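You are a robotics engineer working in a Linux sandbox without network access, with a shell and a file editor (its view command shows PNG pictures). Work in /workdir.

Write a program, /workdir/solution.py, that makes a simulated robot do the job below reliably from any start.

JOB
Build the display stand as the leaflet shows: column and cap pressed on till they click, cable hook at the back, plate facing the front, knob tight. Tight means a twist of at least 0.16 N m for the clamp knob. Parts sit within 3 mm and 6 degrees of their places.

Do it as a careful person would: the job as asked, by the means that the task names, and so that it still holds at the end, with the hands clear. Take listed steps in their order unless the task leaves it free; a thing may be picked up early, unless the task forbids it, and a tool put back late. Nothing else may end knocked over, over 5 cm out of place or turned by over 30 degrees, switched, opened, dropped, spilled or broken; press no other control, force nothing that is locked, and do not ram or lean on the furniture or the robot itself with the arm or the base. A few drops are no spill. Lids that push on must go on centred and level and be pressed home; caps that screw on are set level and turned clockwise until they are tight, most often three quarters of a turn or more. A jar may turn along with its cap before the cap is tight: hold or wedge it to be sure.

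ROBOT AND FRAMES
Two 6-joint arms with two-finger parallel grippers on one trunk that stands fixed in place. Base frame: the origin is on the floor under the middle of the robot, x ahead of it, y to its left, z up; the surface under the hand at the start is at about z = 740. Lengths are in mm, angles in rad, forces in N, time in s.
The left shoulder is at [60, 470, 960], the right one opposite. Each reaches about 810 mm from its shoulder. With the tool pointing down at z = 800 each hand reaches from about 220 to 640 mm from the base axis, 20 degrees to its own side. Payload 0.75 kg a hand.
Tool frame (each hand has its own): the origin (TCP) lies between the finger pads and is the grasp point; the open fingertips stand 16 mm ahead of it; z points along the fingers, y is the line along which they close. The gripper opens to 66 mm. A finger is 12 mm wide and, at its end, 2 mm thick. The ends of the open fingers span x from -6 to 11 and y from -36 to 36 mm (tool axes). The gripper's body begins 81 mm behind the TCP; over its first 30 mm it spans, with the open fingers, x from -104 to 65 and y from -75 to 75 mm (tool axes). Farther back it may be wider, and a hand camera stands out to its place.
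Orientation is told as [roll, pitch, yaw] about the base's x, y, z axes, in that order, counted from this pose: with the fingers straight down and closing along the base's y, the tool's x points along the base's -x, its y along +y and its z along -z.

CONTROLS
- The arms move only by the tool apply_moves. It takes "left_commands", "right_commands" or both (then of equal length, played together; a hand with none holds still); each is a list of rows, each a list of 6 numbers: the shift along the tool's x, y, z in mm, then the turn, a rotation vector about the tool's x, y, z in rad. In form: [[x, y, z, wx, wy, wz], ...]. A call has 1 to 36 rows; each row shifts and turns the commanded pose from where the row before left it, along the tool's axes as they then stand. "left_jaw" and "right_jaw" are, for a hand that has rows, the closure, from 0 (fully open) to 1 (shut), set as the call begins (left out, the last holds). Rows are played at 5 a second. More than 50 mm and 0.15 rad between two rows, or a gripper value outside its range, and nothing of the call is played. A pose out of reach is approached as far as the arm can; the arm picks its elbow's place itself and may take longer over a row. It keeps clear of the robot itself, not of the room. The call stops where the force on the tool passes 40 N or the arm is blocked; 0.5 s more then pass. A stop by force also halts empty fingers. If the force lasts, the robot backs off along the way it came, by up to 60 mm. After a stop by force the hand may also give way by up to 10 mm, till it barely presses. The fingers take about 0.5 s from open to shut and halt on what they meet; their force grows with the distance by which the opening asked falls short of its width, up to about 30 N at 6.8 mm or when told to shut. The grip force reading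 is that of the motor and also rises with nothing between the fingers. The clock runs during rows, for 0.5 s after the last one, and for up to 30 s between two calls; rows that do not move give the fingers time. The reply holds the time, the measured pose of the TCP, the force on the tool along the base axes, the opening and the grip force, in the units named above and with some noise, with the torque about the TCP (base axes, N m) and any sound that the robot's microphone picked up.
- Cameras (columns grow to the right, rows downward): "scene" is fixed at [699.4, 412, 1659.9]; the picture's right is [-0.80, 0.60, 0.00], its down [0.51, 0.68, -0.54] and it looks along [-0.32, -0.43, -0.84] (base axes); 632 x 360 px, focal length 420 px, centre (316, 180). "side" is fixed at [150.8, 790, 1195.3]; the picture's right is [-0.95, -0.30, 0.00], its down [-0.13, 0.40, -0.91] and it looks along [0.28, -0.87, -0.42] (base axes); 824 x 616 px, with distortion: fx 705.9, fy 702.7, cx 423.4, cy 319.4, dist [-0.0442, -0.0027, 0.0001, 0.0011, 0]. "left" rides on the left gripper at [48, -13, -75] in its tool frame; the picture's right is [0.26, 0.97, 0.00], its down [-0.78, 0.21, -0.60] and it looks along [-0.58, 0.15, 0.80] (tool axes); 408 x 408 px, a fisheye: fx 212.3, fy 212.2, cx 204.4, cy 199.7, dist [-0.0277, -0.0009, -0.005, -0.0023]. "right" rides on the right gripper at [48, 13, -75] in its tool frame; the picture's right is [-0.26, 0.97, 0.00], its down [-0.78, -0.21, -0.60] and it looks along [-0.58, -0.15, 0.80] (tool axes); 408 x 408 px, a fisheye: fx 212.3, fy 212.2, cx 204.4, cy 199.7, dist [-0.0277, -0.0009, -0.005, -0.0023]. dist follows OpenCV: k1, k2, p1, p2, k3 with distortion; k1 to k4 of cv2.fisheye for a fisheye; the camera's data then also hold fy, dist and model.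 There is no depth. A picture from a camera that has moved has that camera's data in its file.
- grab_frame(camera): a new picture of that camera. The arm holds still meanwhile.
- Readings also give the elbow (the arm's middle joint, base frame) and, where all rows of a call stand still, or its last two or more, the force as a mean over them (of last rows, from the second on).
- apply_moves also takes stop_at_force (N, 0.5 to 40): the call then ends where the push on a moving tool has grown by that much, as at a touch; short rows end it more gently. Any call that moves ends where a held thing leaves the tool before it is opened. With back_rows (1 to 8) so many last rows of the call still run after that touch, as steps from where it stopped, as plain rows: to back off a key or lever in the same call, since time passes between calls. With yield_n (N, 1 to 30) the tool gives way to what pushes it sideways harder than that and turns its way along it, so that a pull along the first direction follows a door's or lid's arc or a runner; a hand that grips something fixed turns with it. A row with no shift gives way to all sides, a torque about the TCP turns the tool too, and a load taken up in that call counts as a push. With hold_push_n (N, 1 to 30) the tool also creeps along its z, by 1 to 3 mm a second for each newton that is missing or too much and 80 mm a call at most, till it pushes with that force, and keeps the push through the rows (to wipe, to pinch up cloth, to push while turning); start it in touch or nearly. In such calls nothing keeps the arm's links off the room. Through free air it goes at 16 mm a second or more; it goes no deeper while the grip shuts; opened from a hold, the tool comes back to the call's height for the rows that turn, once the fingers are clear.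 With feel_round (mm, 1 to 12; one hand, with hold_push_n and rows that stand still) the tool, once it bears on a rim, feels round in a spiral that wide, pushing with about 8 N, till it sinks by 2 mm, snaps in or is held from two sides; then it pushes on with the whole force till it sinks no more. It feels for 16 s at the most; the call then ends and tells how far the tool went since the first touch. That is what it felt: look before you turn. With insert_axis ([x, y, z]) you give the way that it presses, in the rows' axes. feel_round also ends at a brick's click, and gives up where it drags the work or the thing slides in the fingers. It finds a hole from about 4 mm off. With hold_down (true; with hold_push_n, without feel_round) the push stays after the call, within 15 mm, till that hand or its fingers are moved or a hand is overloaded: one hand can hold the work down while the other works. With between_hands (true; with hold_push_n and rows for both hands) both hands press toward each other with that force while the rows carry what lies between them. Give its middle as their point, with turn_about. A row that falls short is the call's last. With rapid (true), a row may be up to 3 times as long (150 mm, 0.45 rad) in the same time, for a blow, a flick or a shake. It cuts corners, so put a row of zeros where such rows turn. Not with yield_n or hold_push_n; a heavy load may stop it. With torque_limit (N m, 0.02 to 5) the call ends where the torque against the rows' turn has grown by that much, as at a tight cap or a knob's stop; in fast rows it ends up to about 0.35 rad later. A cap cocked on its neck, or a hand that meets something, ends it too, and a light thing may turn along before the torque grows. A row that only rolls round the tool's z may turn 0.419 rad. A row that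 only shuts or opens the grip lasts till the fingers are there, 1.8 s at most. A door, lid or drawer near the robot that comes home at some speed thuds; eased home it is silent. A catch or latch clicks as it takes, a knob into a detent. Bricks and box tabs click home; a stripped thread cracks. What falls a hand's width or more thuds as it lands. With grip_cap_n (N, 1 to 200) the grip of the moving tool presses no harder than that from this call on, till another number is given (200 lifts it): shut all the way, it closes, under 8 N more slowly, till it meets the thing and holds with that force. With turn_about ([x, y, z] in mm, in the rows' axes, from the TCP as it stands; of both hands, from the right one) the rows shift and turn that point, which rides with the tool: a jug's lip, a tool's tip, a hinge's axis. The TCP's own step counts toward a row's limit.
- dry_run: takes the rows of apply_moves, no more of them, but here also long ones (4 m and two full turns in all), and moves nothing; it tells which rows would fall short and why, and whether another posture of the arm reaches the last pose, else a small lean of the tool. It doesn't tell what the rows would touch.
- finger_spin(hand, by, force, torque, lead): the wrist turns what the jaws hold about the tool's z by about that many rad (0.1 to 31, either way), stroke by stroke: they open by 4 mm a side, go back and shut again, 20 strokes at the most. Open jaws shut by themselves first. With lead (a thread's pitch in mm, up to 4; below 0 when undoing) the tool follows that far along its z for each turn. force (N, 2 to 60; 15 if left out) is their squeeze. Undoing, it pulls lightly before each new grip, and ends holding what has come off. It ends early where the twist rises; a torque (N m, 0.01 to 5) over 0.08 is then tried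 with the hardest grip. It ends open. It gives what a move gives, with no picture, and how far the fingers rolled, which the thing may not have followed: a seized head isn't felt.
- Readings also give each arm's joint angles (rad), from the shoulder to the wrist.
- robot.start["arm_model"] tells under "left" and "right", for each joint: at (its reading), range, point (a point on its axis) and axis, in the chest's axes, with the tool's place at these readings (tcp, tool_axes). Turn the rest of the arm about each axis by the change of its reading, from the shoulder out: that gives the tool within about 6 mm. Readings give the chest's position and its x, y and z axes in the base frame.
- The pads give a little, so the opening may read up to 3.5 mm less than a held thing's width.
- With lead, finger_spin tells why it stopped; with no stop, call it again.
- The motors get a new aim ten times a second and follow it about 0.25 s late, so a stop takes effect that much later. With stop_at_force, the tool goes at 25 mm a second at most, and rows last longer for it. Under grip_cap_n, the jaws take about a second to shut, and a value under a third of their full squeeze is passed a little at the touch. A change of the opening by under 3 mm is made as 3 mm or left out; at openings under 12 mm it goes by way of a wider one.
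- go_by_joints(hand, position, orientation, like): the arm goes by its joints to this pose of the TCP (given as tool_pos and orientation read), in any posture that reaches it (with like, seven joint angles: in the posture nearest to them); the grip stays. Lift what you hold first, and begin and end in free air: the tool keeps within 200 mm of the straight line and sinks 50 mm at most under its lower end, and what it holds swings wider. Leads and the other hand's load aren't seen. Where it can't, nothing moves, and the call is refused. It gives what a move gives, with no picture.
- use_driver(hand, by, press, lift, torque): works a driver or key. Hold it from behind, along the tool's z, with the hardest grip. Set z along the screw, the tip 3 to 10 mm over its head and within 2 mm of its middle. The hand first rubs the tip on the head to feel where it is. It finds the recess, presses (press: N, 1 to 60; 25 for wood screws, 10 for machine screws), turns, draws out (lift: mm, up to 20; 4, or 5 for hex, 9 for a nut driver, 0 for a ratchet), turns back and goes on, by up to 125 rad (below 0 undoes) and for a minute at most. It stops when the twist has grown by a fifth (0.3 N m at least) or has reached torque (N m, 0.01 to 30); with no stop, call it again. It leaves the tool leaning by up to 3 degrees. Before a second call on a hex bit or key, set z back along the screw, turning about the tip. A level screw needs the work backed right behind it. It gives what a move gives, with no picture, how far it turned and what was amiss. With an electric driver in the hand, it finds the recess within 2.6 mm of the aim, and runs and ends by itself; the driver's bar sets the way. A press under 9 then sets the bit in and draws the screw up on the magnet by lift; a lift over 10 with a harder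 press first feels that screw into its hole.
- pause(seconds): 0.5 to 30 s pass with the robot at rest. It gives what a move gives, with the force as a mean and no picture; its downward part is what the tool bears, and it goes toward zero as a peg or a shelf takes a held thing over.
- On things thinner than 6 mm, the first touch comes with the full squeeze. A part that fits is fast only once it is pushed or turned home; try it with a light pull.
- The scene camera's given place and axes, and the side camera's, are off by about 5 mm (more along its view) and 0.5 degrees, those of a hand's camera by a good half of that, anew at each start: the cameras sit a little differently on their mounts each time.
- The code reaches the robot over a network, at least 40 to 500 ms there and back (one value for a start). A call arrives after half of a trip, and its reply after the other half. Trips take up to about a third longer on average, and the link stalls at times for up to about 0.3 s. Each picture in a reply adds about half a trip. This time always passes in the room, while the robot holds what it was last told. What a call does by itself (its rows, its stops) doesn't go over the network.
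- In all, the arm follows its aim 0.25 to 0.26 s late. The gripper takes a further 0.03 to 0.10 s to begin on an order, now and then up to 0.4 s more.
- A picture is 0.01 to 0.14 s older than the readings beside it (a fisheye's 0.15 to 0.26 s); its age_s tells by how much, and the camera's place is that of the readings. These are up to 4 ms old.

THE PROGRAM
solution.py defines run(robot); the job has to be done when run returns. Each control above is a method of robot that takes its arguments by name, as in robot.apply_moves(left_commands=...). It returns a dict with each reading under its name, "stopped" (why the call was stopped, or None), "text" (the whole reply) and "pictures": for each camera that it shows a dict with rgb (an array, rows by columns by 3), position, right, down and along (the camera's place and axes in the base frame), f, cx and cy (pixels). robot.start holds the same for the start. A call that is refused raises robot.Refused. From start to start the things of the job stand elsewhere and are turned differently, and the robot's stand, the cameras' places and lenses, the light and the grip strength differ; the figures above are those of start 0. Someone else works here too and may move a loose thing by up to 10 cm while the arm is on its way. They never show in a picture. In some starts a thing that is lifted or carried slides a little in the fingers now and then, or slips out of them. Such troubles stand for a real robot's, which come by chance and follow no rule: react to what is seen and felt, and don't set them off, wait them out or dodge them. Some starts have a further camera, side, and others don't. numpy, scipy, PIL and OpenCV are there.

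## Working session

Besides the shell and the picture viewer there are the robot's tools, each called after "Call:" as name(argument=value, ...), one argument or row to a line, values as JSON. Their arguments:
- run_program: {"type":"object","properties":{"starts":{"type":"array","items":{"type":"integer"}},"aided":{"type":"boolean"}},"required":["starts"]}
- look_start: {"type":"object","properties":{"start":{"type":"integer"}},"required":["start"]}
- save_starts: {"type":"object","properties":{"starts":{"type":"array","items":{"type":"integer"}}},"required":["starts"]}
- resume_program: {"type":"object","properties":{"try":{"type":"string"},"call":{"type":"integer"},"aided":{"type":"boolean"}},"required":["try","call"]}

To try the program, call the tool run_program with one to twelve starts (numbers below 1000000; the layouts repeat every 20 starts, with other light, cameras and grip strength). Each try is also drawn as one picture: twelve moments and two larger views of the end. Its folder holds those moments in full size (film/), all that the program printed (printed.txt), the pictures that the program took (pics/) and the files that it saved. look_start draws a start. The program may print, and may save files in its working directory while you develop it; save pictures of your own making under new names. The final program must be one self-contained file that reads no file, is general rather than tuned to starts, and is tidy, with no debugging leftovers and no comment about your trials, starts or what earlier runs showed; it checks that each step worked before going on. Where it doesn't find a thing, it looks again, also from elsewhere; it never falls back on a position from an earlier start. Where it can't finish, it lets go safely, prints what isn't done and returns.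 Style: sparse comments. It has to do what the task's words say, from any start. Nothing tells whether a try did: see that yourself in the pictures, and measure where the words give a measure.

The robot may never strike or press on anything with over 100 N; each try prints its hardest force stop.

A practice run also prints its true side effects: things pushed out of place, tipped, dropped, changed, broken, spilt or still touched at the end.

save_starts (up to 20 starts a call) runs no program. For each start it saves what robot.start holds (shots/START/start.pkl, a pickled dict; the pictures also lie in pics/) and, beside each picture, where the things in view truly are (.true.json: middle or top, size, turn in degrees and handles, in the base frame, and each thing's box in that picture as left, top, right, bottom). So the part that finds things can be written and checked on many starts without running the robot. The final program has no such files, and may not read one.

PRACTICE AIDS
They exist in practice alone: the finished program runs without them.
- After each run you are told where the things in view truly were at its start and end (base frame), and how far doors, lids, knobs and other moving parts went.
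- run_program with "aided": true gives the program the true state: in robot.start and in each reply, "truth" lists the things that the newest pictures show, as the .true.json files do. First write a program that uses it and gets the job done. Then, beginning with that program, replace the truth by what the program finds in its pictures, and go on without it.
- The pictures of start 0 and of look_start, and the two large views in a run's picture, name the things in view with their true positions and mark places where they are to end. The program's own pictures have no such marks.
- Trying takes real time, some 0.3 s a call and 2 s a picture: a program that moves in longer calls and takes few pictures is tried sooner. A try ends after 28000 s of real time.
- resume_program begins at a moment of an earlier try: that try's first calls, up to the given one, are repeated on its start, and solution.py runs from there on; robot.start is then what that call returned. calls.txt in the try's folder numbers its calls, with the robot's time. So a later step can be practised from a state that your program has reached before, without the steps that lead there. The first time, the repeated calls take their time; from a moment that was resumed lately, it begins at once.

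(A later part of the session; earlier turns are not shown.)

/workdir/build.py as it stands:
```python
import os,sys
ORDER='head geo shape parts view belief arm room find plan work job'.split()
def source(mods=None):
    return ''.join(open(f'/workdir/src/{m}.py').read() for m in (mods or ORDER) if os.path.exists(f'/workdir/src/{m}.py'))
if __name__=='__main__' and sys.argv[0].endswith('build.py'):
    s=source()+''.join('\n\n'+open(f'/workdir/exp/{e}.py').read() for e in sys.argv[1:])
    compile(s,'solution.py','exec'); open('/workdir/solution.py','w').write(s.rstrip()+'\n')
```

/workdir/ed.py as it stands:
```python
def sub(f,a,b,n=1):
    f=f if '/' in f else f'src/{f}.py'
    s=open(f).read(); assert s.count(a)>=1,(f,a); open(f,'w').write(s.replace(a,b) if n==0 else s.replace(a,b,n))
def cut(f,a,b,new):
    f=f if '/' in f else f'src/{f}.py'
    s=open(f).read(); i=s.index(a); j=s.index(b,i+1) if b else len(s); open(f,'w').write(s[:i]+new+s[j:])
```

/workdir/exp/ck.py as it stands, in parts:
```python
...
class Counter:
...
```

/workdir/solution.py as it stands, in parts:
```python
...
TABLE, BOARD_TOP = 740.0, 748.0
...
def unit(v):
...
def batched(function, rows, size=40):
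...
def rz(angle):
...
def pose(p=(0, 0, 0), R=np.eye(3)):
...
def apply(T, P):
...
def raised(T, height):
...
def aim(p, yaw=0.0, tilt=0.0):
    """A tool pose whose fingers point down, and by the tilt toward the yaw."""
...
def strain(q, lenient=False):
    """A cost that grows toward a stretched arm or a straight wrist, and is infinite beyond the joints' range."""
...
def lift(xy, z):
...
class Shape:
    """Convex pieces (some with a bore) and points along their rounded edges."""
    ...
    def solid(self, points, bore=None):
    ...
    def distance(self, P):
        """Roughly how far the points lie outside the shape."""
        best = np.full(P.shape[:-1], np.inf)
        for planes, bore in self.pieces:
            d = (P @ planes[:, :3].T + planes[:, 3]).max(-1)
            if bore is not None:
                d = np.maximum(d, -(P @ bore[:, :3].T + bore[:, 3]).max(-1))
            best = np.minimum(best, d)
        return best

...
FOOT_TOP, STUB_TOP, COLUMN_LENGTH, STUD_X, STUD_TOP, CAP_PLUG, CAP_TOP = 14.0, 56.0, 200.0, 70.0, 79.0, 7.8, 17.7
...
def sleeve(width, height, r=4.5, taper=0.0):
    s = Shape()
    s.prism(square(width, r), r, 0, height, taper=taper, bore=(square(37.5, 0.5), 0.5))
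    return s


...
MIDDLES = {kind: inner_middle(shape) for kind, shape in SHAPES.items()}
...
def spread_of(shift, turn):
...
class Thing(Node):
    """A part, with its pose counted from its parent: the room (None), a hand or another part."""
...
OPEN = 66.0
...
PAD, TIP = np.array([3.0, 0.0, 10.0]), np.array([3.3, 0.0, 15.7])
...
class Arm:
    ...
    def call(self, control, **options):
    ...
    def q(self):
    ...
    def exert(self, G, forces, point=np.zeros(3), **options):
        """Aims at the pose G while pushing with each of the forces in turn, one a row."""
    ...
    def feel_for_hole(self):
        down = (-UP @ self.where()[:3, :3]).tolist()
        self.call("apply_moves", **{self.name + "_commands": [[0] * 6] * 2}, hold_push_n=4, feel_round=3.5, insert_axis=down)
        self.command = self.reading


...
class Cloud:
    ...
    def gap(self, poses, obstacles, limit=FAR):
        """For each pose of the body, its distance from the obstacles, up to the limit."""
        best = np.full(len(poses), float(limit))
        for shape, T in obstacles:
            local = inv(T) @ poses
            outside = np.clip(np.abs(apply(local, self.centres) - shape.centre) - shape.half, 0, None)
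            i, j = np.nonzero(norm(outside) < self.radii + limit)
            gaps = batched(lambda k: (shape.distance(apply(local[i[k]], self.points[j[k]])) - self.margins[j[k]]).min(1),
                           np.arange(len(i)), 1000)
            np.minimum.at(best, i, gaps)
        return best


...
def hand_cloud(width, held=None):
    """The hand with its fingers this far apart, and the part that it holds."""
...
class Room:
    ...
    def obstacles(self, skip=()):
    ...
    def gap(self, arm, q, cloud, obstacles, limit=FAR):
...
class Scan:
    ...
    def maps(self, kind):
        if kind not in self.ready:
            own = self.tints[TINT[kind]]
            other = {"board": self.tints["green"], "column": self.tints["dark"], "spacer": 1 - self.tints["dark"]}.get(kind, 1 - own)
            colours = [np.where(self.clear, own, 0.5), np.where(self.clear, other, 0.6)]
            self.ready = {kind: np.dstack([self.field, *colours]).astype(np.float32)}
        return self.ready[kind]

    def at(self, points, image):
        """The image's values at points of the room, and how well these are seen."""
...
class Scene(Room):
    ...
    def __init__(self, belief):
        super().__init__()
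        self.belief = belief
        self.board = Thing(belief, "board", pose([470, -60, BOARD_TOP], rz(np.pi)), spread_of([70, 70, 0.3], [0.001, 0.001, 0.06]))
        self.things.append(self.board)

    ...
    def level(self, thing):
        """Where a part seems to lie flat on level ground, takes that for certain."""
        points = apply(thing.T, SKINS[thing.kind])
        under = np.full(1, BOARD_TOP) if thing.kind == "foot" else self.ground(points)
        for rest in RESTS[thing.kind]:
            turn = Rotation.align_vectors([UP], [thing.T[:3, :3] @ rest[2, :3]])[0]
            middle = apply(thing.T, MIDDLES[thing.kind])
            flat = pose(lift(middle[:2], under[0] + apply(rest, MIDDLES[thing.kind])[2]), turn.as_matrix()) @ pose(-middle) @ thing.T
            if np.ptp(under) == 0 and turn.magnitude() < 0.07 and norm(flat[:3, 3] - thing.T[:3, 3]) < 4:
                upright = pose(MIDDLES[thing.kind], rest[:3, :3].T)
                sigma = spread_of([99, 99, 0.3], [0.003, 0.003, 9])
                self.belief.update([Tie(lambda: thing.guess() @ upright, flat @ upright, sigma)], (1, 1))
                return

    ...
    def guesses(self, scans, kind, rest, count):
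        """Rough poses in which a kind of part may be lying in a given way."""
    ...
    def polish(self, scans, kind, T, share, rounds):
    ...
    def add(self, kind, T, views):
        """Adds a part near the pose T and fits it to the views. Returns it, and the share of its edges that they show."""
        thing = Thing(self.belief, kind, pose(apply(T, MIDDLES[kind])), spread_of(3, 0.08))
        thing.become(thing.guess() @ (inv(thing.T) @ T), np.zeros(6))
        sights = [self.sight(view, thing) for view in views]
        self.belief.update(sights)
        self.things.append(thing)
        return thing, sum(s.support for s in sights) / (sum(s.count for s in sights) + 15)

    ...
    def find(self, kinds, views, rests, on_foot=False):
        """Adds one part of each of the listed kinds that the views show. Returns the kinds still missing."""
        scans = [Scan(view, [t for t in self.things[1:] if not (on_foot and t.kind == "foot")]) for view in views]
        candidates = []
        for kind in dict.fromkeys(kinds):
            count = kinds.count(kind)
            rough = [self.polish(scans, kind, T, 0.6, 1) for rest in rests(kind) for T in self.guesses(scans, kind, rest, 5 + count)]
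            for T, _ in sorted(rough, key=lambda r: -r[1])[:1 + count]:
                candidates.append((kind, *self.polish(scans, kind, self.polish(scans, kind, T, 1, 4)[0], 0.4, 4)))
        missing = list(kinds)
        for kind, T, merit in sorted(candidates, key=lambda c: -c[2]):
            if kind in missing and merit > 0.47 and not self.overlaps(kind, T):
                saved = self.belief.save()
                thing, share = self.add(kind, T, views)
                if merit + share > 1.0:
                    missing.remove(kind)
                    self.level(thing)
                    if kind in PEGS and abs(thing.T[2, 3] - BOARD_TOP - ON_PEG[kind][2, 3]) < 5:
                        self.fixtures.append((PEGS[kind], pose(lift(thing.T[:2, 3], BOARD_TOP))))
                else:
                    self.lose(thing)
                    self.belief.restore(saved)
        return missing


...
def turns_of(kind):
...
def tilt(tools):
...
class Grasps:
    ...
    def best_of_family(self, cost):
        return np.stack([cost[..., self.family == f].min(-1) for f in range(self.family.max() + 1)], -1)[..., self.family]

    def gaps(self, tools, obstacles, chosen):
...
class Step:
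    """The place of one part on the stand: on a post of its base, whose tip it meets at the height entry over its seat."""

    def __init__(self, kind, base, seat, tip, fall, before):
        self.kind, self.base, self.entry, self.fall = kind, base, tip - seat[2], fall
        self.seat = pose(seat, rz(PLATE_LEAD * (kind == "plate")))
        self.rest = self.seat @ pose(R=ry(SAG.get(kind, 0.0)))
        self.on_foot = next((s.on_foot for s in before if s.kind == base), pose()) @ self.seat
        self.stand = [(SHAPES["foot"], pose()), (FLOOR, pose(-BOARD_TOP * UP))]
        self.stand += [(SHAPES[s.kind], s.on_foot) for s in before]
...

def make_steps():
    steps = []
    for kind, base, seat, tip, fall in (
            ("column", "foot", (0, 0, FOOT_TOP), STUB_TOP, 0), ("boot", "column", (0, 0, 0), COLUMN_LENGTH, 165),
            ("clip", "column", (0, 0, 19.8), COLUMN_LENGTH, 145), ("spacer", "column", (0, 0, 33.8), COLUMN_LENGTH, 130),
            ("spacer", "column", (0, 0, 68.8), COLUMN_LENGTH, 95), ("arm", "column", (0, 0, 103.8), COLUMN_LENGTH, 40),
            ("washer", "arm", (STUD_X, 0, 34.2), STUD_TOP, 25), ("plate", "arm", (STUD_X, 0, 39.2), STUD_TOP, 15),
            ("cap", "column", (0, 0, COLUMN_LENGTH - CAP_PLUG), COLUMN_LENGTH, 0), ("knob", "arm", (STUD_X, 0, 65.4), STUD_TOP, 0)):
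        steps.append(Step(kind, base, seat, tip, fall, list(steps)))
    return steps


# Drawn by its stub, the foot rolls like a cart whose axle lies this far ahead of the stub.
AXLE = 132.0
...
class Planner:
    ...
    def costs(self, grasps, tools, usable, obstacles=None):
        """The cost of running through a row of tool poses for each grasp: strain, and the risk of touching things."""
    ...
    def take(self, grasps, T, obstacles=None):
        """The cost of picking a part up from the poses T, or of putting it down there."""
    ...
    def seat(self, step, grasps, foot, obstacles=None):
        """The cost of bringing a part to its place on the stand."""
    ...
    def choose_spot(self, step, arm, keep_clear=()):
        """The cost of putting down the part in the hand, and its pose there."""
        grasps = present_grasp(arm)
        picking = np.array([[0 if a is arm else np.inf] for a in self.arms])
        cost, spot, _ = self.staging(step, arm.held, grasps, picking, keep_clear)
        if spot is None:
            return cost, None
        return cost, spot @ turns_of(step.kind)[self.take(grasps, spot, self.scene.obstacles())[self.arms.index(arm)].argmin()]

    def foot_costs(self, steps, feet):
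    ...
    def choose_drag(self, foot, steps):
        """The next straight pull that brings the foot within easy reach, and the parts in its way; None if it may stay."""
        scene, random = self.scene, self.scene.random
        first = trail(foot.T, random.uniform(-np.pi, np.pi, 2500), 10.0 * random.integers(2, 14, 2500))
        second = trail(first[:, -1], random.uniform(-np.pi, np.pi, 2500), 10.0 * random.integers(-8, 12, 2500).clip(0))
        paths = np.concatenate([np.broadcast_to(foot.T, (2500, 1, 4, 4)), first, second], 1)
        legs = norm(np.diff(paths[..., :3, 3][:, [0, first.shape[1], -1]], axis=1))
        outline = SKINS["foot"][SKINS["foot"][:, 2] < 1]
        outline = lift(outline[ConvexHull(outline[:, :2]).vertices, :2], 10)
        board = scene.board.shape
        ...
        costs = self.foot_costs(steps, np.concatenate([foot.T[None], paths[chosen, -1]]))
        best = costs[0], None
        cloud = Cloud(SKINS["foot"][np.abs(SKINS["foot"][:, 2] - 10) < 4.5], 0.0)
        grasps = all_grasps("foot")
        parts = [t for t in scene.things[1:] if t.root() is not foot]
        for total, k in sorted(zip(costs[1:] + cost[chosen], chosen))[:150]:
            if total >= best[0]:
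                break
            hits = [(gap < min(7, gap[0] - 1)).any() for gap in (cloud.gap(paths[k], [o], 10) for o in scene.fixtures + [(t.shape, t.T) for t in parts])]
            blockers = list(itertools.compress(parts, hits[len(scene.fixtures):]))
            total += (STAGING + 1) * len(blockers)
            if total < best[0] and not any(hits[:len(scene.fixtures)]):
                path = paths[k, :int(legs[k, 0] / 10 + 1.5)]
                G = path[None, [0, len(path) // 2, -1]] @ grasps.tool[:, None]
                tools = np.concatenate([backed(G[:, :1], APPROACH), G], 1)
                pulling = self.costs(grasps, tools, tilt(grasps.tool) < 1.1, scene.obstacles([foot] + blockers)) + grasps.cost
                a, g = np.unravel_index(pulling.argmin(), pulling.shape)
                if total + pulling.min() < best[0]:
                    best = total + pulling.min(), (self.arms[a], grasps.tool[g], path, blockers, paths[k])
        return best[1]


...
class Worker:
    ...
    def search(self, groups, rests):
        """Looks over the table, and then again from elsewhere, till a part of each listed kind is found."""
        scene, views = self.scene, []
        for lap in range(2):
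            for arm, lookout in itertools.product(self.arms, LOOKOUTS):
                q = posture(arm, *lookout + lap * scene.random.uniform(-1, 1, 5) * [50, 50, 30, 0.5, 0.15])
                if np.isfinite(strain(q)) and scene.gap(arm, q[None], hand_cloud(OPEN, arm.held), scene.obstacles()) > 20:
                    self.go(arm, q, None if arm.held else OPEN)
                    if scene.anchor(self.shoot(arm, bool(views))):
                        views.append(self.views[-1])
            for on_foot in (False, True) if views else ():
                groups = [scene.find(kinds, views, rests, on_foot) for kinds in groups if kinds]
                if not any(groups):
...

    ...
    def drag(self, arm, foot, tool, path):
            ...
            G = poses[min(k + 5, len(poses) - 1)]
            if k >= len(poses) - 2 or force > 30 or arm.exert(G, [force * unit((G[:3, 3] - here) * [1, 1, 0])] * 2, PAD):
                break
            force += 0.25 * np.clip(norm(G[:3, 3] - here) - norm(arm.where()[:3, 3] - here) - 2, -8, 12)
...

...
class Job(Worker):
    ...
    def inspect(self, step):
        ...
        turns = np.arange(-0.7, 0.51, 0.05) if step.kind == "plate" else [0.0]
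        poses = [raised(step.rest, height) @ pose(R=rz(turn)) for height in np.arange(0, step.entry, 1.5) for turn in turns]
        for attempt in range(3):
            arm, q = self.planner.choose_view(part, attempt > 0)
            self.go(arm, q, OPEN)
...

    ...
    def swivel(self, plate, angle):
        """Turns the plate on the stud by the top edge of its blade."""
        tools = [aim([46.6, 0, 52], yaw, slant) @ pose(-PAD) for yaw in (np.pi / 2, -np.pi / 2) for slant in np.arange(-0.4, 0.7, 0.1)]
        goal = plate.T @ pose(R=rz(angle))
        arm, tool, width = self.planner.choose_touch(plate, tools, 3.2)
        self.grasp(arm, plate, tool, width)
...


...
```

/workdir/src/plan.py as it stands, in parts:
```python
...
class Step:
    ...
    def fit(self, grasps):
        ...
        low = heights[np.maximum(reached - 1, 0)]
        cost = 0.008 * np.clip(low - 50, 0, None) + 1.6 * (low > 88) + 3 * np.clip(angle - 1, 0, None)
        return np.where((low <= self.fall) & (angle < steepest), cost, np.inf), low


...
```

```bash
cd /workdir; python3 - <<'E'
from ed import *
sub('arm','''        self.call("apply_moves", **{self.name + "_commands": [[0] * 6] * 2}, hold_push_n=4, feel_round=3.5, insert_axis=down)
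''','''        rows = {self.name + "_commands": [[0] * 6] * 2}
        self.call("apply_moves", **rows, hold_push_n=4, feel_round=3.5, insert_axis=down)
''')
cut('room','            gaps = batched(','        return best','''            for k in np.array_split(np.arange(len(i)), len(i) // 1000 + 1) if len(i) else ():
                gaps = shape.distance(apply(local[i[k]], self.points[j[k]])) - self.margins[j[k]]
                np.minimum.at(best, i[k], gaps.min(1))
''')
sub('find','''            other = {"board": self.tints["green"], "column": self.tints["dark"], "spacer": 1 - self.tints["dark"]}.get(kind, 1 - own)
''','''            dark = self.tints["dark"]
            other = {"board": self.tints["green"], "column": dark, "spacer": 1 - dark}.get(kind, 1 - own)
''')
sub('find','''    s = Shape()
    s.solid([[x - back, y, z] for y in (-half_width, half_width) for back, z in ((0, -8), (175, 262), (330, 262), (330, -8))])
''','''    s, profile = Shape(), ((0, -8), (175, 262), (330, 262), (330, -8))
    s.solid([[x - back, y, z] for y in (-half_width, half_width) for back, z in profile])
''')
sub('find','''        self.board = Thing(belief, "board", pose([470, -60, BOARD_TOP], rz(np.pi)), spread_of([70, 70, 0.3], [0.001, 0.001, 0.06]))
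''','''        in_front = pose([470, -60, BOARD_TOP], rz(np.pi))
        self.board = Thing(belief, "board", in_front, spread_of([70, 70, 0.3], [0.001, 0.001, 0.06]))
''')
sub('find','''            flat = pose(lift(middle[:2], under[0] + apply(rest, MIDDLES[thing.kind])[2]), turn.as_matrix()) @ pose(-middle) @ thing.T
''','''            height = under[0] + apply(rest, MIDDLES[thing.kind])[2]
            flat = pose(lift(middle[:2], height), turn.as_matrix()) @ pose(-middle) @ thing.T
''')
sub('find','Adds a part near the pose T and fits it to the views. Returns it, and the share of its edges that they show.','Adds a part near the pose T and fits it to the views. Returns it, and the share of its edges seen.')
sub('find','''            rough = [self.polish(scans, kind, T, 0.6, 1) for rest in rests(kind) for T in self.guesses(scans, kind, rest, 5 + count)]
''','''            rough = [self.polish(scans, kind, T, 0.6, 1)
                     for rest in rests(kind) for T in self.guesses(scans, kind, rest, 5 + count)]
''')
sub('plan','''        return np.stack([cost[..., self.family == f].min(-1) for f in range(self.family.max() + 1)], -1)[..., self.family]
''','''        least = [cost[..., self.family == f].min(-1) for f in range(self.family.max() + 1)]
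        return np.stack(least, -1)[..., self.family]
''')
sub('plan','The place of one part on the stand: on a post of its base, whose tip it meets at the height entry over its seat.','The place of one part: on a post of its base, whose tip it meets at the height entry over its seat.')
cut('plan','def make_steps():','# Drawn by its stub','''# The leaflet: part, base, seat on the base, height of the post's tip, and how far the part may be let slide
LEAFLET = (("column", "foot", (0, 0, FOOT_TOP), STUB_TOP, 0),
           ("boot", "column", (0, 0, 0), COLUMN_LENGTH, 165),
           ("clip", "column", (0, 0, 19.8), COLUMN_LENGTH, 145),
           ("spacer", "column", (0, 0, 33.8), COLUMN_LENGTH, 130),
           ("spacer", "column", (0, 0, 68.8), COLUMN_LENGTH, 95),
           ("arm", "column", (0, 0, 103.8), COLUMN_LENGTH, 40),
           ("washer", "arm", (STUD_X, 0, 34.2), STUD_TOP, 25),
           ("plate", "arm", (STUD_X, 0, 39.2), STUD_TOP, 15),
           ("cap", "column", (0, 0, COLUMN_LENGTH - CAP_PLUG), COLUMN_LENGTH, 0),
           ("knob", "arm", (STUD_X, 0, 65.4), STUD_TOP, 0))


def make_steps():
    steps = []
    for entry in LEAFLET:
        steps.append(Step(*entry, list(steps)))
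    return steps


''')
sub('plan','''        return cost, spot @ turns_of(step.kind)[self.take(grasps, spot, self.scene.obstacles())[self.arms.index(arm)].argmin()]
''','''        turn = self.take(grasps, spot, self.scene.obstacles())[self.arms.index(arm)].argmin()
        return cost, spot @ turns_of(step.kind)[turn]
''')
sub('plan','The next straight pull that brings the foot within easy reach, and the parts in its way; None if it may stay.','The next pull that brings the foot within easy reach, and the parts in its way; None if it may stay.')
sub('plan','''            hits = [(gap < min(7, gap[0] - 1)).any() for gap in (cloud.gap(paths[k], [o], 10) for o in scene.fixtures + [(t.shape, t.T) for t in parts])]
''','''            gaps = [cloud.gap(paths[k], [o], 10) for o in scene.fixtures + [(t.shape, t.T) for t in parts]]
            hits = [(gap < min(7, gap[0] - 1)).any() for gap in gaps]
''')
sub('plan','''                pulling = self.costs(grasps, tools, tilt(grasps.tool) < 1.1, scene.obstacles([foot] + blockers)) + grasps.cost
''','''                obstacles = scene.obstacles([foot] + blockers)
                pulling = self.costs(grasps, tools, tilt(grasps.tool) < 1.1, obstacles) + grasps.cost
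''')
sub('work','''                if np.isfinite(strain(q)) and scene.gap(arm, q[None], hand_cloud(OPEN, arm.held), scene.obstacles()) > 20:
''','''                room = scene.gap(arm, q[None], hand_cloud(OPEN, arm.held), scene.obstacles())
                if np.isfinite(strain(q)) and room > 20:
''')
sub('work','''            if k >= len(poses) - 2 or force > 30 or arm.exert(G, [force * unit((G[:3, 3] - here) * [1, 1, 0])] * 2, PAD):
''','''            pull = force * unit((G[:3, 3] - here) * [1, 1, 0])
            if k >= len(poses) - 2 or force > 30 or arm.exert(G, [pull] * 2, PAD):
''')
sub('job','''        poses = [raised(step.rest, height) @ pose(R=rz(turn)) for height in np.arange(0, step.entry, 1.5) for turn in turns]
''','''        poses = [raised(step.rest, height) @ pose(R=rz(turn))
                 for height in np.arange(0, step.entry, 1.5) for turn in turns]
''')
sub('job','''        tools = [aim([46.6, 0, 52], yaw, slant) @ pose(-PAD) for yaw in (np.pi / 2, -np.pi / 2) for slant in np.arange(-0.4, 0.7, 0.1)]
''','''        tools = [aim([46.6, 0, 52], yaw, slant) @ pose(-PAD)
                 for yaw in (np.pi / 2, -np.pi / 2) for slant in np.arange(-0.4, 0.7, 0.1)]
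''')
E
awk 'length>120{print FILENAME":"FNR": "$0}' src/{head,geo,shape,parts,view,belief,arm,room,find,plan,work,job}.py; python3 build.py; cat > unused.py <<'E'
import ast,collections,re
s=open('solution.py').read(); t=ast.parse(s)
names=collections.Counter(re.findall(r'\w+',s))
for n in ast.walk(t):
    if isinstance(n,(ast.FunctionDef,ast.ClassDef)) and names[n.name]<2 and not n.name.startswith('__'): print('unused',n.name)
    if isinstance(n,ast.Name) and isinstance(n.ctx,ast.Store) and names[n.id]<2: print('unused var',n.id)
    if isinstance(n,ast.Attribute) and isinstance(n.ctx,ast.Store) and names[n.attr]<2: print('unused attr',n.attr)
    if isinstance(n,ast.FunctionDef):
        used={x.id for x in ast.walk(n) if isinstance(x,ast.Name) and isinstance(x.ctx,ast.Load)}
        for a in n.args.args:
            if a.arg not in used and a.arg!='self': print('unused arg',n.name,a.arg)
        for x in ast.walk(n):
            if isinstance(x,ast.Name) and isinstance(x.ctx,ast.Store) and x.id not in used and x.id!='_': print('unused local',n.name,x.id)
import builtins
defined={n.name for n in ast.walk(t) if isinstance(n,(ast.FunctionDef,ast.ClassDef))}|{n.id for n in ast.walk(t) if isinstance(n,ast.Name) and isinstance(n.ctx,ast.Store)}|{n.arg for n in ast.walk(t) if isinstance(n,ast.arg)}|{(n.asname or n.name) for n in ast.walk(t) if isinstance(n,ast.alias)}|set(dir(builtins))|{n.name for n in ast.walk(t) if isinstance(n,ast.ExceptHandler)}
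print('undefined',{n.id for n in ast.walk(t) if isinstance(n,ast.Name)}-defined)
E
python3 unused.py; (ROUTE=1 python3 t13.py 19 13 9 6 & ROUTE=1 python3 t13.py 18 10 7 2; wait) 2>&1 | cut -c1-420
```

```text
unused arg floor X
unused arg measure spread
unused arg measure fresh
undefined set()
19 DRAG:r90dir-23t22 colu:lt45e1.3>0.3t45e0.8l0 RAKE:lt43e0.8 [-55.  23.   0.] boot:lt45e0.9>0.6t45e0.7l78 clip:lt37e1.2 PUT clip:rt38e1.5>0.3t38e1.3l59 spac:lt45e1.0>0.5t45e0.6l30 spac:lt48e1.1>0.5t52e0.9l0 arm:rt15e1.8>0.0t15e0.9l0 wash:rt4e0.9>0.0t1e0.8l0 plat:rt11e1.0>0.0t9e1.0l0 cap:rt37e0.7>0.2t38e1.3l0 knob:rt8e1.4>0.0t1e0.9l0 (26s)
18 DRAG:r60dir-14t15 colu:lt7e0.9 PUT colu:rt22e1.3>0.1t22e0.8l0 boot:lt38e1.7>0.4t38e1.0l78 clip:lt0e1.5 PUT clip:lt52e1.0>0.5t52e0.8l41 spac:lt30e2.2>0.1t30e0.8l36 spac:lt25e2.2>0.1t30e0.8l0 arm:rt15e2.3>0.1t15e0.8l0 wash:rt1e1.4>0.0t1e0.9l6 plat:rt10e1.4>0.0t9e1.0l0 cap:lt30e2.0>0.1t30e0.8l0 knob:rt6e1.7>0.0t1e0.8l0 (35s)
13 DRAG:r80dir-124t0 colu:lt38e1.3>0.2t38e0.8l0 boot:lt37e0.8>0.5t38e0.7l78 clip:lt22e1.4 PUT clip:rt38e0.9>0.4t38e1.8l59 spac:lt24e0.9>0.4t38e0.7l36 spac:lt38e1.6>0.4t38e0.7l0 arm:rt0e1.7>0.0t0e0.8l6 wash:rt6e0.9>0.0t6e0.9l0 plat:rt18e1.0 PUT plat:rt37e0.9>0.0t6e0.8l0 cap:lt38e1.7>0.3t38e0.7l0 knob:rt0e1.3>1.3t1e0.5l0 (23s)
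10 DRAG:r70dir-32t15 colu:lt38e1.4>0.2t38e0.8l0 boot:lt45e1.4>0.5t45e0.9l78 clip:lt7e1.0 PUT clip:rt22e0.8>2.0t22e0.8l95 spac:lt45e1.8>0.3t45e0.9l30 spac:lt45e1.6>0.3t45e0.9l0 arm:rt15e1.7>0.3t15e0.9l0 wash:rt5e1.3>0.0t1e0.8l0 plat:rt11e1.3>0.0t9e1.0l0 cap:rt30e0.8>0.1t30e1.1l0 knob:rt5e1.6>0.0t1e0.8l0 (25s)
9 colu:lt23e1.5>0.1t23e0.8l0 boot:lt37e2.0>0.4t38e1.2l78 clip:rt8e0.7>2.0t8e1.5l95 spac:lt23e2.2>0.2t23e0.8l66 spac:lt22e2.1>0.1t23e0.8l30 arm:rt0e2.3>0.0t0e1.3l6 wash:rt5e1.9>0.0t1e1.2l12 plat:rt3e1.7>0.0t1e1.2l0 cap:rt8e0.9>0.0t7e1.5l0 knob:rt8e2.0>0.0t1e1.2l0 (23s)
7 DRAG:r70dir-56t8 colu:lt45e1.3>0.2t45e0.8l0 boot:lt45e0.8>0.9t45e0.6l78 clip:lt0e0.8 PUT clip:rt38e0.9>0.3t38e1.3l59 spac:lt30e1.0>0.9t45e0.6l30 spac:lt39e1.8>0.9t45e0.6l0 arm:rt15e1.9>0.4t15e1.0l0 wash:rt15e1.4>0.0t9e1.1l0 plat:rt3e1.1>0.0t1e0.9l0 cap:rt22e1.2>0.1t22e0.9l0 knob:rt0e1.6>0.0t1e0.9l0 (27s)
6 colu:lt15e1.3>0.1t15e0.7l0 boot:lt37e1.5>0.5t37e1.3l78 clip:lt23e1.1>2.1t22e0.8l95 spac:lt14e2.2>0.2t22e0.9l66 spac:lt23e2.2>0.1t22e0.9l30 arm:rt15e2.3>0.0t15e0.9l0 wash:rt3e1.4>0.0t2e0.9l0 plat:rt3e1.2>0.0t2e0.8l0 cap:lt17e1.9>0.1t22e1.0l0 knob:rt0e1.7>0.0t2e0.9l0 (24s)
peak MB 202.6875
2 DRAG:r50dir-87t0 colu:lt37e1.1>0.4t52e0.9l0 boot:lt52e1.0>0.6t52e0.8l60 clip:rt14e1.5>2.3t15e0.9l95 spac:lt52e1.3>0.5t52e0.8l18 spac:lt53e1.4>0.4t52e0.8l0 arm:rt8e2.1>0.0t8e0.9l0 wash:rt4e1.6>0.0t1e1.1l0 plat:rt3e1.5>0.0t1e1.0l0 cap:rt15e0.8>0.0t15e0.9l0 knob:rt0e1.9>0.0t1e1.1l0 (28s)
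peak MB 205.33984375
```

```bash
cd /workdir; python3 - <<'E'
from ed import *
sub('plan','1.6 * (low > 88)','3 * (low > 88)')
E
(ROUTE=1 python3 t13.py 9 6 0 1 3 4 5 8 > /tmp/a.txt & ROUTE=1 python3 t13.py 10 2 11 12 14 15 16 17 > /tmp/b.txt; wait) 2>&1; cat /tmp/a.txt /tmp/b.txt | cut -c1-300
```

```text
9 colu:lt23e1.5>0.1t23e0.8l0 boot:lt37e2.0>0.4t38e1.2l78 clip:rt8e0.7 PUT clip:rt38e1.4>0.4t38e1.7l59 spac:lt23e2.2>0.2t23e0.8l66 spac:lt22e2.1>0.1t23e0.8l30 arm:rt0e2.3>0.0t0e1.3l6 wash:rt5e1.9>0.0t1e1.2l12 plat:rt3e1.7>0.0t1e1.2l0 cap:rt8e0.9>0.0t7e1.5l0 knob:rt8e2.0>0.0t1e1.2l0 (28s)
6 colu:lt15e1.3>0.1t15e0.7l0 boot:lt37e1.5>0.5t37e1.3l78 clip:lt7e1.6 PUT clip:rt38e1.6>0.3t38e1.3l59 spac:lt14e2.2>0.2t22e0.9l66 spac:lt23e2.2>0.1t22e0.9l30 arm:rt15e2.3>0.0t15e0.9l0 wash:rt3e1.4>0.0t2e0.9l0 plat:rt3e1.2>0.0t2e0.8l0 cap:lt17e1.9>0.1t22e1.0l0 knob:rt0e1.7>0.0t2e0.9l0 (28s)
0 colu:lt30e1.6>0.2t30e0.9l0 boot:lt37e1.5>0.5t38e1.1l78 clip:rt45e0.8>0.5t45e1.5l59 spac:lt30e2.4>0.2t30e0.9l36 spac:lt30e2.0>0.2t30e0.9l0 arm:rt8e2.2>0.0t7e0.9l0 wash:rt2e1.5>0.0t1e1.1l0 plat:rt3e1.3>0.0t1e1.0l0 cap:lt22e2.0>0.2t23e0.7l0 knob:rt0e1.9>0.0t1e1.1l0 (24s)
1 DRAG:r40dir115t0 colu:lt30e1.6>0.1t30e0.8l0 boot:lt38e1.4>0.4t38e1.0l78 clip:lt52e2.2>0.6t52e0.7l41 spac:lt30e2.3>0.1t30e0.8l36 spac:lt26e2.2>0.1t30e0.8l0 arm:rt8e2.4>0.0t0e0.9l6 wash:rt6e1.5>0.0t1e0.7l0 plat:rt4e1.2>0.0t6e0.9l0 cap:lt26e1.9>0.1t30e0.8l0 knob:rt2e1.9>0.1t1e0.7l0 (26s)
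3 DRAG:r60dir67t0 colu:lt38e1.5>0.5t52e1.0l0 boot:lt45e1.0>0.6t45e0.8l78 clip:lt37e1.8>1.1t38e0.5l59 spac:lt34e2.0>0.4t45e0.7l30 spac:lt45e1.5>0.3t45e0.7l0 arm:rt0e2.2>0.0t0e0.9l6 wash:rt4e1.5>0.1t1e0.7l0 plat:rt4e1.1>0.0t6e0.9l0 cap:rt22e0.7>0.1t22e1.6l0 knob:rt0e1.8>0.3t1e0.6l0 (24s)
4 DRAG:r50dir122t0 colu:lt38e1.7>0.2t38e0.8l0 boot:lt37e1.1>0.5t38e0.8l78 clip:lt37e1.8>0.3t38e0.8l59 spac:lt30e2.1>0.3t38e0.7l36 spac:lt37e1.8>0.3t38e0.7l0 arm:rt0e2.2>0.0t0e0.9l6 wash:rt3e1.5>0.0t1e0.7l0 plat:rt4e1.1>0.0t6e0.9l0 cap:lt37e2.0>0.2t38e0.8l0 knob:rt0e1.8>0.1t1e0.7l0 (32s)
5 boot:rt0e1.5 PUT DRAG:r100dir-164t0 colu:lt2e0.8 PUT colu:rt8e1.1>0.0t8e1.3l0 boot:rt0e1.9 PUT boot:lt38e1.2>0.4t38e1.1l78 clip:rt10e1.3>3.7t0e1.2l89 spac:lt30e1.8>0.1t30e0.8l36 spac:lt30e2.1>0.1t30e0.8l0 arm:rt7e2.3>0.0t0e0.9l6 wash:rt4e1.5>0.0t1e0.7l0 plat:rt4e1.1>0.0t6e0.9l0 cap:lt30e1.8>0.1t30
8 DRAG:r60dir-2t15 DRAG:r30dir2t8 colu:lt45e1.8>0.3t45e1.3l0 boot:lt37e1.5>0.5t38e1.0l78 clip:lt37e1.8>0.7t38e0.6l59 spac:lt30e2.0>0.1t30e0.8l36 spac:lt30e2.0>0.1t30e0.8l0 arm:rt31e1.9>0.3t30e1.2l0 wash:rt1e1.4>0.0t1e1.0l6 plat:rt3e1.3>0.0t1e1.0l0 cap:lt30e1.9>0.1t30e0.8l0 knob:rt0e1.8>0.0t1e1.0l0 (
peak MB 223.73828125
10 DRAG:r70dir-32t15 colu:lt38e1.4>0.2t38e0.8l0 boot:lt45e1.4>0.5t45e0.9l78 clip:lt7e1.0 PUT clip:rt22e0.8>3.4t22e0.8l95 spac:lt45e1.8>0.3t45e0.9l30 spac:lt45e1.6>0.3t45e0.9l0 arm:rt15e1.7>0.3t15e0.9l0 wash:rt5e1.3>0.0t1e0.8l0 plat:rt11e1.3>0.0t9e1.0l0 cap:rt30e0.8>0.1t30e1.1l0 knob:rt5e1.6>0.0t1e0.
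2 DRAG:r50dir-87t0 colu:lt37e1.1>0.4t52e0.9l0 boot:lt52e1.0>0.6t52e0.8l60 clip:lt10e1.0 PUT clip:rt38e0.9>0.3t38e1.4l59 spac:lt52e1.3>0.5t52e0.8l18 spac:lt53e1.4>0.4t52e0.8l0 arm:rt8e2.1>0.0t8e0.9l0 wash:rt4e1.6>0.0t1e1.1l0 plat:rt3e1.5>0.0t1e1.0l0 cap:rt15e0.8>0.0t15e0.9l0 knob:rt0e1.9>0.0t1e1.1l0 
11 DRAG:r60dir-27t15 colu:lt30e1.6>0.1t30e0.9l0 boot:lt37e1.4>0.4t38e1.1l78 clip:lt0e1.4 PUT clip:rt38e0.8>0.3t38e1.2l59 spac:lt30e2.3>0.1t30e0.8l36 spac:lt30e2.2>0.1t30e0.8l0 arm:rt15e2.5>0.1t15e0.8l0 wash:rt4e1.5>0.0t1e0.8l0 plat:rt15e1.5>0.0t9e1.0l0 cap:lt30e2.1>0.1t30e0.9l0 knob:rt0e1.8>0.1t1e0.
12 DRAG:r80dir-154t0 colu:lt15e1.3>0.0t15e0.8l0 boot:lt37e1.6>0.4t38e1.4l78 clip:lt38e1.9>0.4t38e0.8l59 spac:lt15e2.4>0.2t15e0.8l66 spac:lt12e1.9>0.0t15e0.8l30 arm:rt0e2.3>0.0t0e0.9l6 wash:rt3e1.4>0.0t1e0.8l12 plat:rt4e1.2>0.0t6e0.9l0 cap:lt15e2.0>0.0t15e0.8l0 knob:rt5e1.8>0.0t1e0.8l0 (21s)
14 clip:rt14e1.0 PUT DRAG:r80dir-63t45 DRAG:r110dir23t38 colu:lt24e0.7 PUT colu:rt30e1.4>0.1t30e0.9l0 boot:lt22e0.9 PUT boot:rt38e1.6>0.5t38e1.1l78 clip:rt0e1.5 PUT clip:rt38e1.8>0.3t38e1.1l59 spac:lt52e1.4>0.4t52e0.8l18 spac:lt53e1.2>0.4t52e0.8l0 arm:rt15e1.9>0.1t15e0.7l0 wash:rt11e1.0>0.0t9e1.0l0 
15 DRAG:r60dir-14t15 colu:lt30e1.6>0.1t30e0.8l0 boot:lt37e0.9>0.4t38e1.0l78 clip:lt15e1.6 PUT clip:lt52e1.0>0.5t52e0.8l41 spac:lt30e2.1>0.1t30e0.8l36 spac:lt22e1.6>0.1t30e0.8l0 arm:rt15e2.1>0.1t15e0.8l0 wash:rt2e1.3>0.0t1e0.8l0 plat:rt11e1.4>0.0t9e1.0l0 cap:lt30e2.0>0.1t30e0.8l0 knob:rt6e1.7>0.1t1e0
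16 DRAG:r80dir118t0 colu:lt30e1.7>0.1t30e0.8l0 boot:lt37e1.5>0.4t38e0.8l78 clip:lt0e1.4 PUT clip:rt0e1.0>3.3t0e1.2l89 spac:lt32e2.4>0.2t38e0.8l36 spac:lt37e2.1>0.2t38e0.8l0 arm:rt7e2.1>0.0t8e1.1l12 wash:rt5e1.4>0.0t1e0.7l0 plat:rt4e1.2>0.0t6e0.9l0 cap:rt30e0.9>0.1t30e1.8l0 knob:rt6e1.7>0.2t1e0.7l0 (
17 DRAG:r50dir-76t8 DRAG:r60dir-95t0 colu:lt22e0.8>1.9t68e1.6l0 boot:lt37e1.0>0.4t38e1.0l78 clip:lt2e1.1 PUT clip:lt38e1.6>0.2t38e1.0l59 spac:lt29e2.1>0.1t30e0.8l36 spac:lt30e2.0>0.1t30e0.8l0 arm:rt0e2.3>0.1t0e1.0l0 wash:rt2e1.5>0.0t1e1.1l6 plat:rt3e1.4>0.1t1e1.0l0 cap:rt22e0.9>0.1t22e1.5l0 knob:rt5
peak MB 236.60546875
```

```bash
cd /workdir; df -h . | tail -1; du -sh runs; rm -f runs/025_*/ck_*.pkl runs/027_*/ck_*.pkl; du -sh runs; python3 build.py util ck dbg
```

```text
/dev/vda        252G  7.1G   75G   9% /
4.9G	runs
3.4G	runs
```

Call:
run_program(
  starts=[53,49,46,58,40,43,44,45,47,51,52,56],
  aided=true,
)

```text
start 53: the program ran to its end; ended at 1295 s after 597 calls; force stops 0; side effects: none; picture: runs/029_start53/film.png
truly, at the start (base frame, mm): display stand foot middle [492.0, -61.0, 776.0], turned 86.0 degrees; column boot middle [640.0, 86.0, 758.0], turned 143.0 degrees; cable clip middle [533.0, 154.0, 755.0], turned -91.0 degrees; height spacer middle [519.0, 283.0, 764.0], turned 110.0 degrees; height spacer middle [446.0, 242.0, 765.0], turned -35.0 degrees; stand arm middle [441.0, -288.0, 787.0], turned 142.0 degrees; swivel washer middle [627.0, -327.0, 758.0], turned -88.0 degrees; mounting plate middle [602.0, -232.0, 799.0], turned -88.0 degrees; stand column middle [616.0, 228.0, 848.0], turned -88.0 degrees; clamp knob middle [547.0, -329.0, 756.0], turned -88.0 degrees; column cap middle [408.0, 123.0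, 757.0], turned -170.0 degrees; cream parts board middle [529.0, -44.0, 774.0], turned -88.0 degrees
truly, at the end (base frame, mm): display stand foot middle [430.0, -92.0, 775.0], turned 93.0 degrees; column boot middle [376.0, -96.0, 770.0], turned 94.0 degrees; cable clip middle [362.0, -96.0, 787.0], turned 93.0 degrees; height spacer middle [374.0, -95.0, 811.0], turned -87.0 degrees; height spacer middle [374.0, -95.0, 846.0], turned -177.0 degrees; stand arm middle [403.0, -94.0, 904.0], turned 93.0 degrees; swivel washer middle [444.0, -91.0, 901.0], turned -41.0 degrees; mounting plate middle [462.0, -90.0, 916.0], turned 93.0 degrees; stand column middle [374.0, -95.0, 860.0], turned -177.0 degrees; clamp knob middle [445.0, -92.0, 938.0], turned -73.0 degrees; column cap middle [372.0, -96.0, 961.0], turned -175.0 degrees
     grip 40 -> 39.6
[572]     roll -4.48 to -2.38 twist -0.01 w 39.6 None
[573]         learn r short [ 1. -1.  9.  1. -2. -0.] side [ 1. -1.  1. -1. -1. -1.] bias [ 0. -4.  0. -1.  2.  2.] lag [ 6. 15.  6.  3.  2.  3.]
[574]         learn r short [-0. -8. 10.  0. -4.  2.] side [ 1. -1.  1. -0. -1.  1.] bias [-0. -7.  4. -1.  1.  3.] lag [ 6. 16.  7.  3.  2.  3.]
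[574]     settle 1.2 in 2 calls [0.4 -0.8 1.5 0.1 0.2 -0.1]
[575]     grip 0 -> 30.7
[576]     roll 4.50 to 2.10 twist 0.08 w 30.7 None
[577]     grip 40 -> 40.0
[578]     roll -4.50 to -2.38 twist -0.03 w 40.0 None
[579]         learn r short [ -1.   3.   3.   2. -11.  -2.] side [-0.8  1.  -1.   1.   1.  -1. ] bias [-0. -6.  5. -1. -1.  2.] lag [ 6. 17.  6.  3.  2.  3.]
[580]         learn r short [-0.  1. -9. -1.  5. -1.] side [-0.4  1.  -1.  -0.  -0.6 -0.4] bias [-0. -5.  2. -1. -1.  2.] lag [ 6. 17.  7.  3.  2.  3.]
[580]     settle 1.1 in 2 calls [-0.5 0.2 1.9 -0.4 -0.2 0.1]
[581]     grip 0 -> 29.6
[582]     roll 4.50 to 2.10 twist 0.06 w 28.9 None
[583]     grip 40 -> 40.0
[584]     roll -4.50 to -2.38 twist 0.0 w 40.0 None
[584]     settle 0.3 in 0 calls [-0.0 0.1 -0.6 -0.3 -0.0 0.8]
[585]     grip 0 -> 30.0
[586]    >> stopped in row 15 (right hand): the torque grew by the amount asked; the commanded pose is now the measured one
[586]     roll 4.50 to -0.59 twist -0.08 w 29.6 stopped in row 15 (right hand): the torque grew by the amount asked; the commanded pose is now the measured one
[588]     roll 0.05 to -0.55 twist 0.4 w 29.6 None
[588]     twist_home True -0.55 twist 0.4
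[590]     grip 44 -> 43.7
[590]     withdraw right
[591] == knob real 4655 sim 1269
[593]         learn r short [  2. -15.  -4.   3.   2.  -4.] side [-1. -1.  1.  1. -1. -1.] bias [  2. -19.  -2.   2.  -0.  -0.] lag [ 6. 17.  7.  3.  2.  3.]
[594]     refit foot 0.85 moved [-0.4 0.2 -0.0 0.0 -0.0 0.0]
[594]     seen on post knob 1.00 (70.2,-0.2,65.3 y-0.0 t0.2) true[445.0, -92.0, 938.0] y-163 t1 mine[452. -88. 939.]
[595]         learn r short [-2. -6. -6.  4. -2. -3.] side [-1.  1. -1.  1.  1. -1.] bias [  0. -22.  -6.   3.  -1.  -2.] lag [ 6. 16.  7.  3.  2.  3.]
[596]     refit foot 0.87 moved [0.7 0.5 -0.0 -0.0 0.0 0.0]
[596]     seen on post plate 1.00 (70.0,0.3,39.4 y-0.1 t1.6) true[462.0, -90.0, 916.0] y3 t2 mine[470. -86. 916.]
The knob is on.
[597]         learn r short [ 1. 20. -4. -2.  4.  1.] side [-1. -1.  1. -1.  1.  1.] bias [ 1. -6. -9.  2.  2. -1.] lag [ 6. 16.  7.  3.  2.  3.]
[597] end real 4718

start 49: the program ran to its end; ended at 1089 s after 429 calls; force stops 0; side effects: none; picture: runs/029_start49/film.png
truly, at the start (base frame, mm): display stand foot middle [348.0, -93.0, 776.0], turned 88.0 degrees; column boot middle [357.0, 121.0, 758.0], turned 85.0 degrees; cable clip middle [518.0, -96.0, 755.0], turned -154.0 degrees; height spacer middle [361.0, 305.0, 757.0], turned -126.0 degrees; height spacer middle [395.0, 218.0, 765.0], turned 3.0 degrees; stand arm middle [322.0, -320.0, 787.0], turned 31.0 degrees; swivel washer middle [485.0, -375.0, 758.0], turned -90.0 degrees; mounting plate middle [462.0, -280.0, 799.0], turned -90.0 degrees; stand column middle [490.0, 180.0, 848.0], turned -90.0 degrees; clamp knob middle [405.0, -375.0, 756.0], turned -90.0 degrees; column cap middle [295.0, 80.0, 757.0],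 turned -90.0 degrees; cream parts board middle [395.0, -90.0, 774.0], turned -90.0 degrees; orange cloth middle [604.0, 377.0, 766.0], its own corners [[490.0, 419.0, 741.0], [630.0, 393.0, 741.0], [746.0, 299.0, 741.0], [548.0, 418.0, 800.0]], 19% lying open; display stand leaflet middle [666.0, -70.0, 873.0], turned -90.0 degrees
truly, at the end (base frame, mm): display stand foot middle [348.0, -93.0, 776.0], turned 88.0 degrees; column boot middle [294.0, -91.0, 772.0], turned -1.0 degrees; cable clip middle [280.0, -91.0, 789.0], turned 90.0 degrees; height spacer middle [293.0, -91.0, 848.0], turned 89.0 degrees; height spacer middle [293.0, -90.0, 813.0], turned 0.0 degrees; stand arm middle [323.0, -92.0, 905.0], turned 89.0 degrees; swivel washer middle [363.0, -92.0, 902.0], turned 60.0 degrees; mounting plate middle [382.0, -94.0, 916.0], turned 87.0 degrees; stand column middle [293.0, -91.0, 862.0], turned 179.0 degrees; clamp knob middle [365.0, -93.0, 939.0], turned -48.0 degrees; column cap middle [293.0, -91.0, 963.0], turned -1.0 degrees; cream parts board middle [395.0, -90.0, 774.0], turned -90.0 degrees; orange cloth middle [604.0, 377.0, 766.0], its own corners [[490.0, 419.0, 741.0], [630.0, 393.0, 741.0], [746.0, 299.0, 741.0], [548.0, 418.0, 800.0]], 19% lying open
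.  4.]
[412]     refit foot 0.83 moved [0.4 -0.0 -0.0 -0.0 -0.0 -0.2]
[413]    >> head pan, tilt: [-0.009, 0.808]
[413]         learn r short [-2.  1. -5. -1. -1. -2.] side [ 1.   1.  -1.  -0.3  1.   1. ] bias [  1. -19. -11.   1.  -1.   1.] lag [ 5. 12.  8.  4.  2.  4.]
[414]     refit foot 0.84 moved [0.3 0.1 -0.0 0.0 -0.0 -0.1]
[415]    >> head pan, tilt: [-0.009, 0.808]
[415]         learn r short [-2.  5. -4.  4.  4. -3.] side [-0.   1.  -1.  -0.7  1.  -0.1] bias [  1. -16. -14.   1.   1.   1.] lag [ 5. 12.  8.  4.  2.  4.]
[415]     settle 0.7 in 0 calls [-0.3 -0.1 -1.2 0.0 0.3 0.0]
[416]    >> head pan, tilt: [-0.009, 0.808]
[416]     grip 0 -> 30.4
[417]    >> head pan, tilt: [-0.009, 0.808]
[417]    >> stopped in row 18 (right hand): the torque grew by the amount asked; the commanded pose is now the measured one
[417]     roll 4.50 to -0.27 twist -0.23 w 28.7 stopped in row 18 (right hand): the torque grew by the amount asked; the commanded pose is now the measured one
[418]    >> head pan, tilt: [-0.009, 0.808]
[419]    >> head pan, tilt: [-0.009, 0.808]
[419]     roll 0.05 to -0.26 twist 0.23 w 28.7 None
[420]    >> head pan, tilt: [-0.009, 0.808]
[420]     roll 0.03 to -0.23 twist 0.38 w 28.7 None
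[420]     twist_home True -0.23 twist 0.38
[421]    >> head pan, tilt: [-0.009, 0.808]
[422]    >> head pan, tilt: [-0.009, 0.808]
[422]     grip 43 -> 42.7
[422]     withdraw right
[423]    >> head pan, tilt: [-0.009, 0.808]
[423] == knob real 3949 sim 1060
[424]    >> head pan, tilt: [-0.009, 0.808]
[425]    >> head pan, tilt: [-0.009, 0.808]
[425]         learn r short [-2. -2.  8.  0. -2. -7.] side [-1. -1.  1.  1. -1. -1.] bias [ -1. -18.  -7.   1.  -1.  -4.] lag [ 5. 12.  8.  4.  2.  4.]
[426]     refit foot 0.84 moved [-0.3 0.1 0.0 0.0 0.0 -0.0]
[426]     seen on post knob 1.00 (70.3,0.0,65.5 y0.0 t0.2) true[365.0, -93.0, 939.0] y-138 t2 mine[355. -92. 938.]
[427]    >> head pan, tilt: [-0.009, 0.808]
[427]         learn r short [-1.  3. -2.  7.  3. -5.] side [-1. -1.  1.  1. -1. -1.] bias [ -2. -15.  -9.   5.   1.  -7.] lag [ 5. 12.  8.  4.  2.  4.]
[428]     refit foot 0.87 moved [-0.4 0.0 0.0 -0.0 0.0 0.1]
[428]     seen on post plate 1.00 (70.1,0.1,39.2 y-1.8 t1.5) true[382.0, -94.0, 916.0] y-3 t3 mine[372. -93. 916.]
The knob is on.
[429]    >> head pan, tilt: [-0.009, 0.808]
[429]         learn r short [ 3. 13.  0. -4. -5.  6.] side [-1. -1.  1. -1.  1.  1.] bias [ 1. -4. -9.  3. -3. -3.] lag [ 5. 12.  8.  4.  2.  4.]
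[429] end real 4022

start 46: the program ran to its end; ended at 273 s after 110 calls; force stops 0; side effects: ms clip is still touched; picture: runs/029_start46/film.png
truly, at the start (base frame, mm): display stand foot middle [396.0, -38.0, 776.0], turned -19.0 degrees; column boot middle [535.0, 130.0, 758.0], turned -90.0 degrees; cable clip middle [451.0, 174.0, 755.0], turned -164.0 degrees; height spacer middle [360.0, 217.0, 765.0], turned -84.0 degrees; height spacer middle [337.0, 291.0, 763.0], turned -18.0 degrees; stand arm middle [330.0, -333.0, 787.0], turned -152.0 degrees; swivel washer middle [535.0, -325.0, 758.0], turned -90.0 degrees; mounting plate middle [512.0, -230.0, 799.0], turned -90.0 degrees; stand column middle [540.0, 230.0, 848.0], turned -90.0 degrees; clamp knob middle [460.0, -316.0, 756.0], turned -23.0 degrees; column cap middle [355.0, 128.0, 757.0], turned -63.0 degrees; cream parts board middle [445.0, -40.0, 774.0], turned -90.0 degrees; display stand leaflet middle [717.0, -106.0, 873.0], turned -90.0 degrees
truly, at the end (base frame, mm): display stand foot middle [396.0, -38.0, 776.0], turned -19.0 degrees; column boot middle [414.0, 14.0, 772.0], turned -19.0 degrees; cable clip middle [416.0, 26.0, 1044.0], turned -19.0 degrees; height spacer middle [360.0, 217.0, 765.0], turned -84.0 degrees; height spacer middle [337.0, 291.0, 763.0], turned -18.0 degrees; stand arm middle [330.0, -333.0, 787.0], turned -152.0 degrees; swivel washer middle [535.0, -325.0, 758.0], turned -90.0 degrees; mounting plate middle [512.0, -230.0, 799.0], turned -90.0 degrees; stand column middle [414.0, 14.0, 862.0], turned -109.0 degrees; clamp knob middle [460.0, -316.0, 756.0], turned -23.0 degrees; column cap middle [355.0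, 128.0, 757.0], turned -63.0 degrees; cream parts board middle [445.0, -40.0, 774.0], turned -90.0 degrees; display stand leaflet middle [717.0, -106.0, 873.0], turned -90.0 degrees
[89]         learn r short [-0. -2. 10.  6. -5. -5.] side [-1.  1.  1. -1. -1.  1.] bias [ 3. -3.  2.  1. -2.  2.] lag [5. 8. 6. 3. 2. 3.]
[90]     refit clip 0.70 moved [0.1 0.0 0.0 -0.0 0.1 0.1]
[91]         learn r short [ 2. -4.  5.  3. -2. -2.] side [ 1. -1.  1. -1. -1.  1.] bias [ 4. -4.  4.  2. -2.  2.] lag [6. 9. 7. 3. 2. 3.]
[91]     settle 1.5 in 1 calls [-0.7 0.6 1.1 -0.3 -0.5 0.5]
[93]         learn r short [-5. -2.  4.  0. -3.  1.] side [-1. -1.  1. -1. -1. -1.] bias [ 1. -5.  6.  2. -3.  2.] lag [6. 9. 7. 3. 2. 3.]
[94]         learn r short [-4. -3.  4.  3. -1. -2.] side [-1.  -1.   1.  -1.  -1.  -0.4] bias [-1. -6.  7.  3. -3.  2.] lag [ 6. 10.  7.  3.  2.  3.]
[95]         learn r short [-3.  1. -2.  5.  1. -3.] side [-1. -1.  1. -1. -1.  1.] bias [-2. -6.  7.  3. -3.  1.] lag [ 6. 10.  7.  3.  2.  3.]
[95]     settle 1.1 in 3 calls [0.7 0.2 -1.0 -0.4 -0.6 -0.4]
[96]     grip 0 -> 45.6
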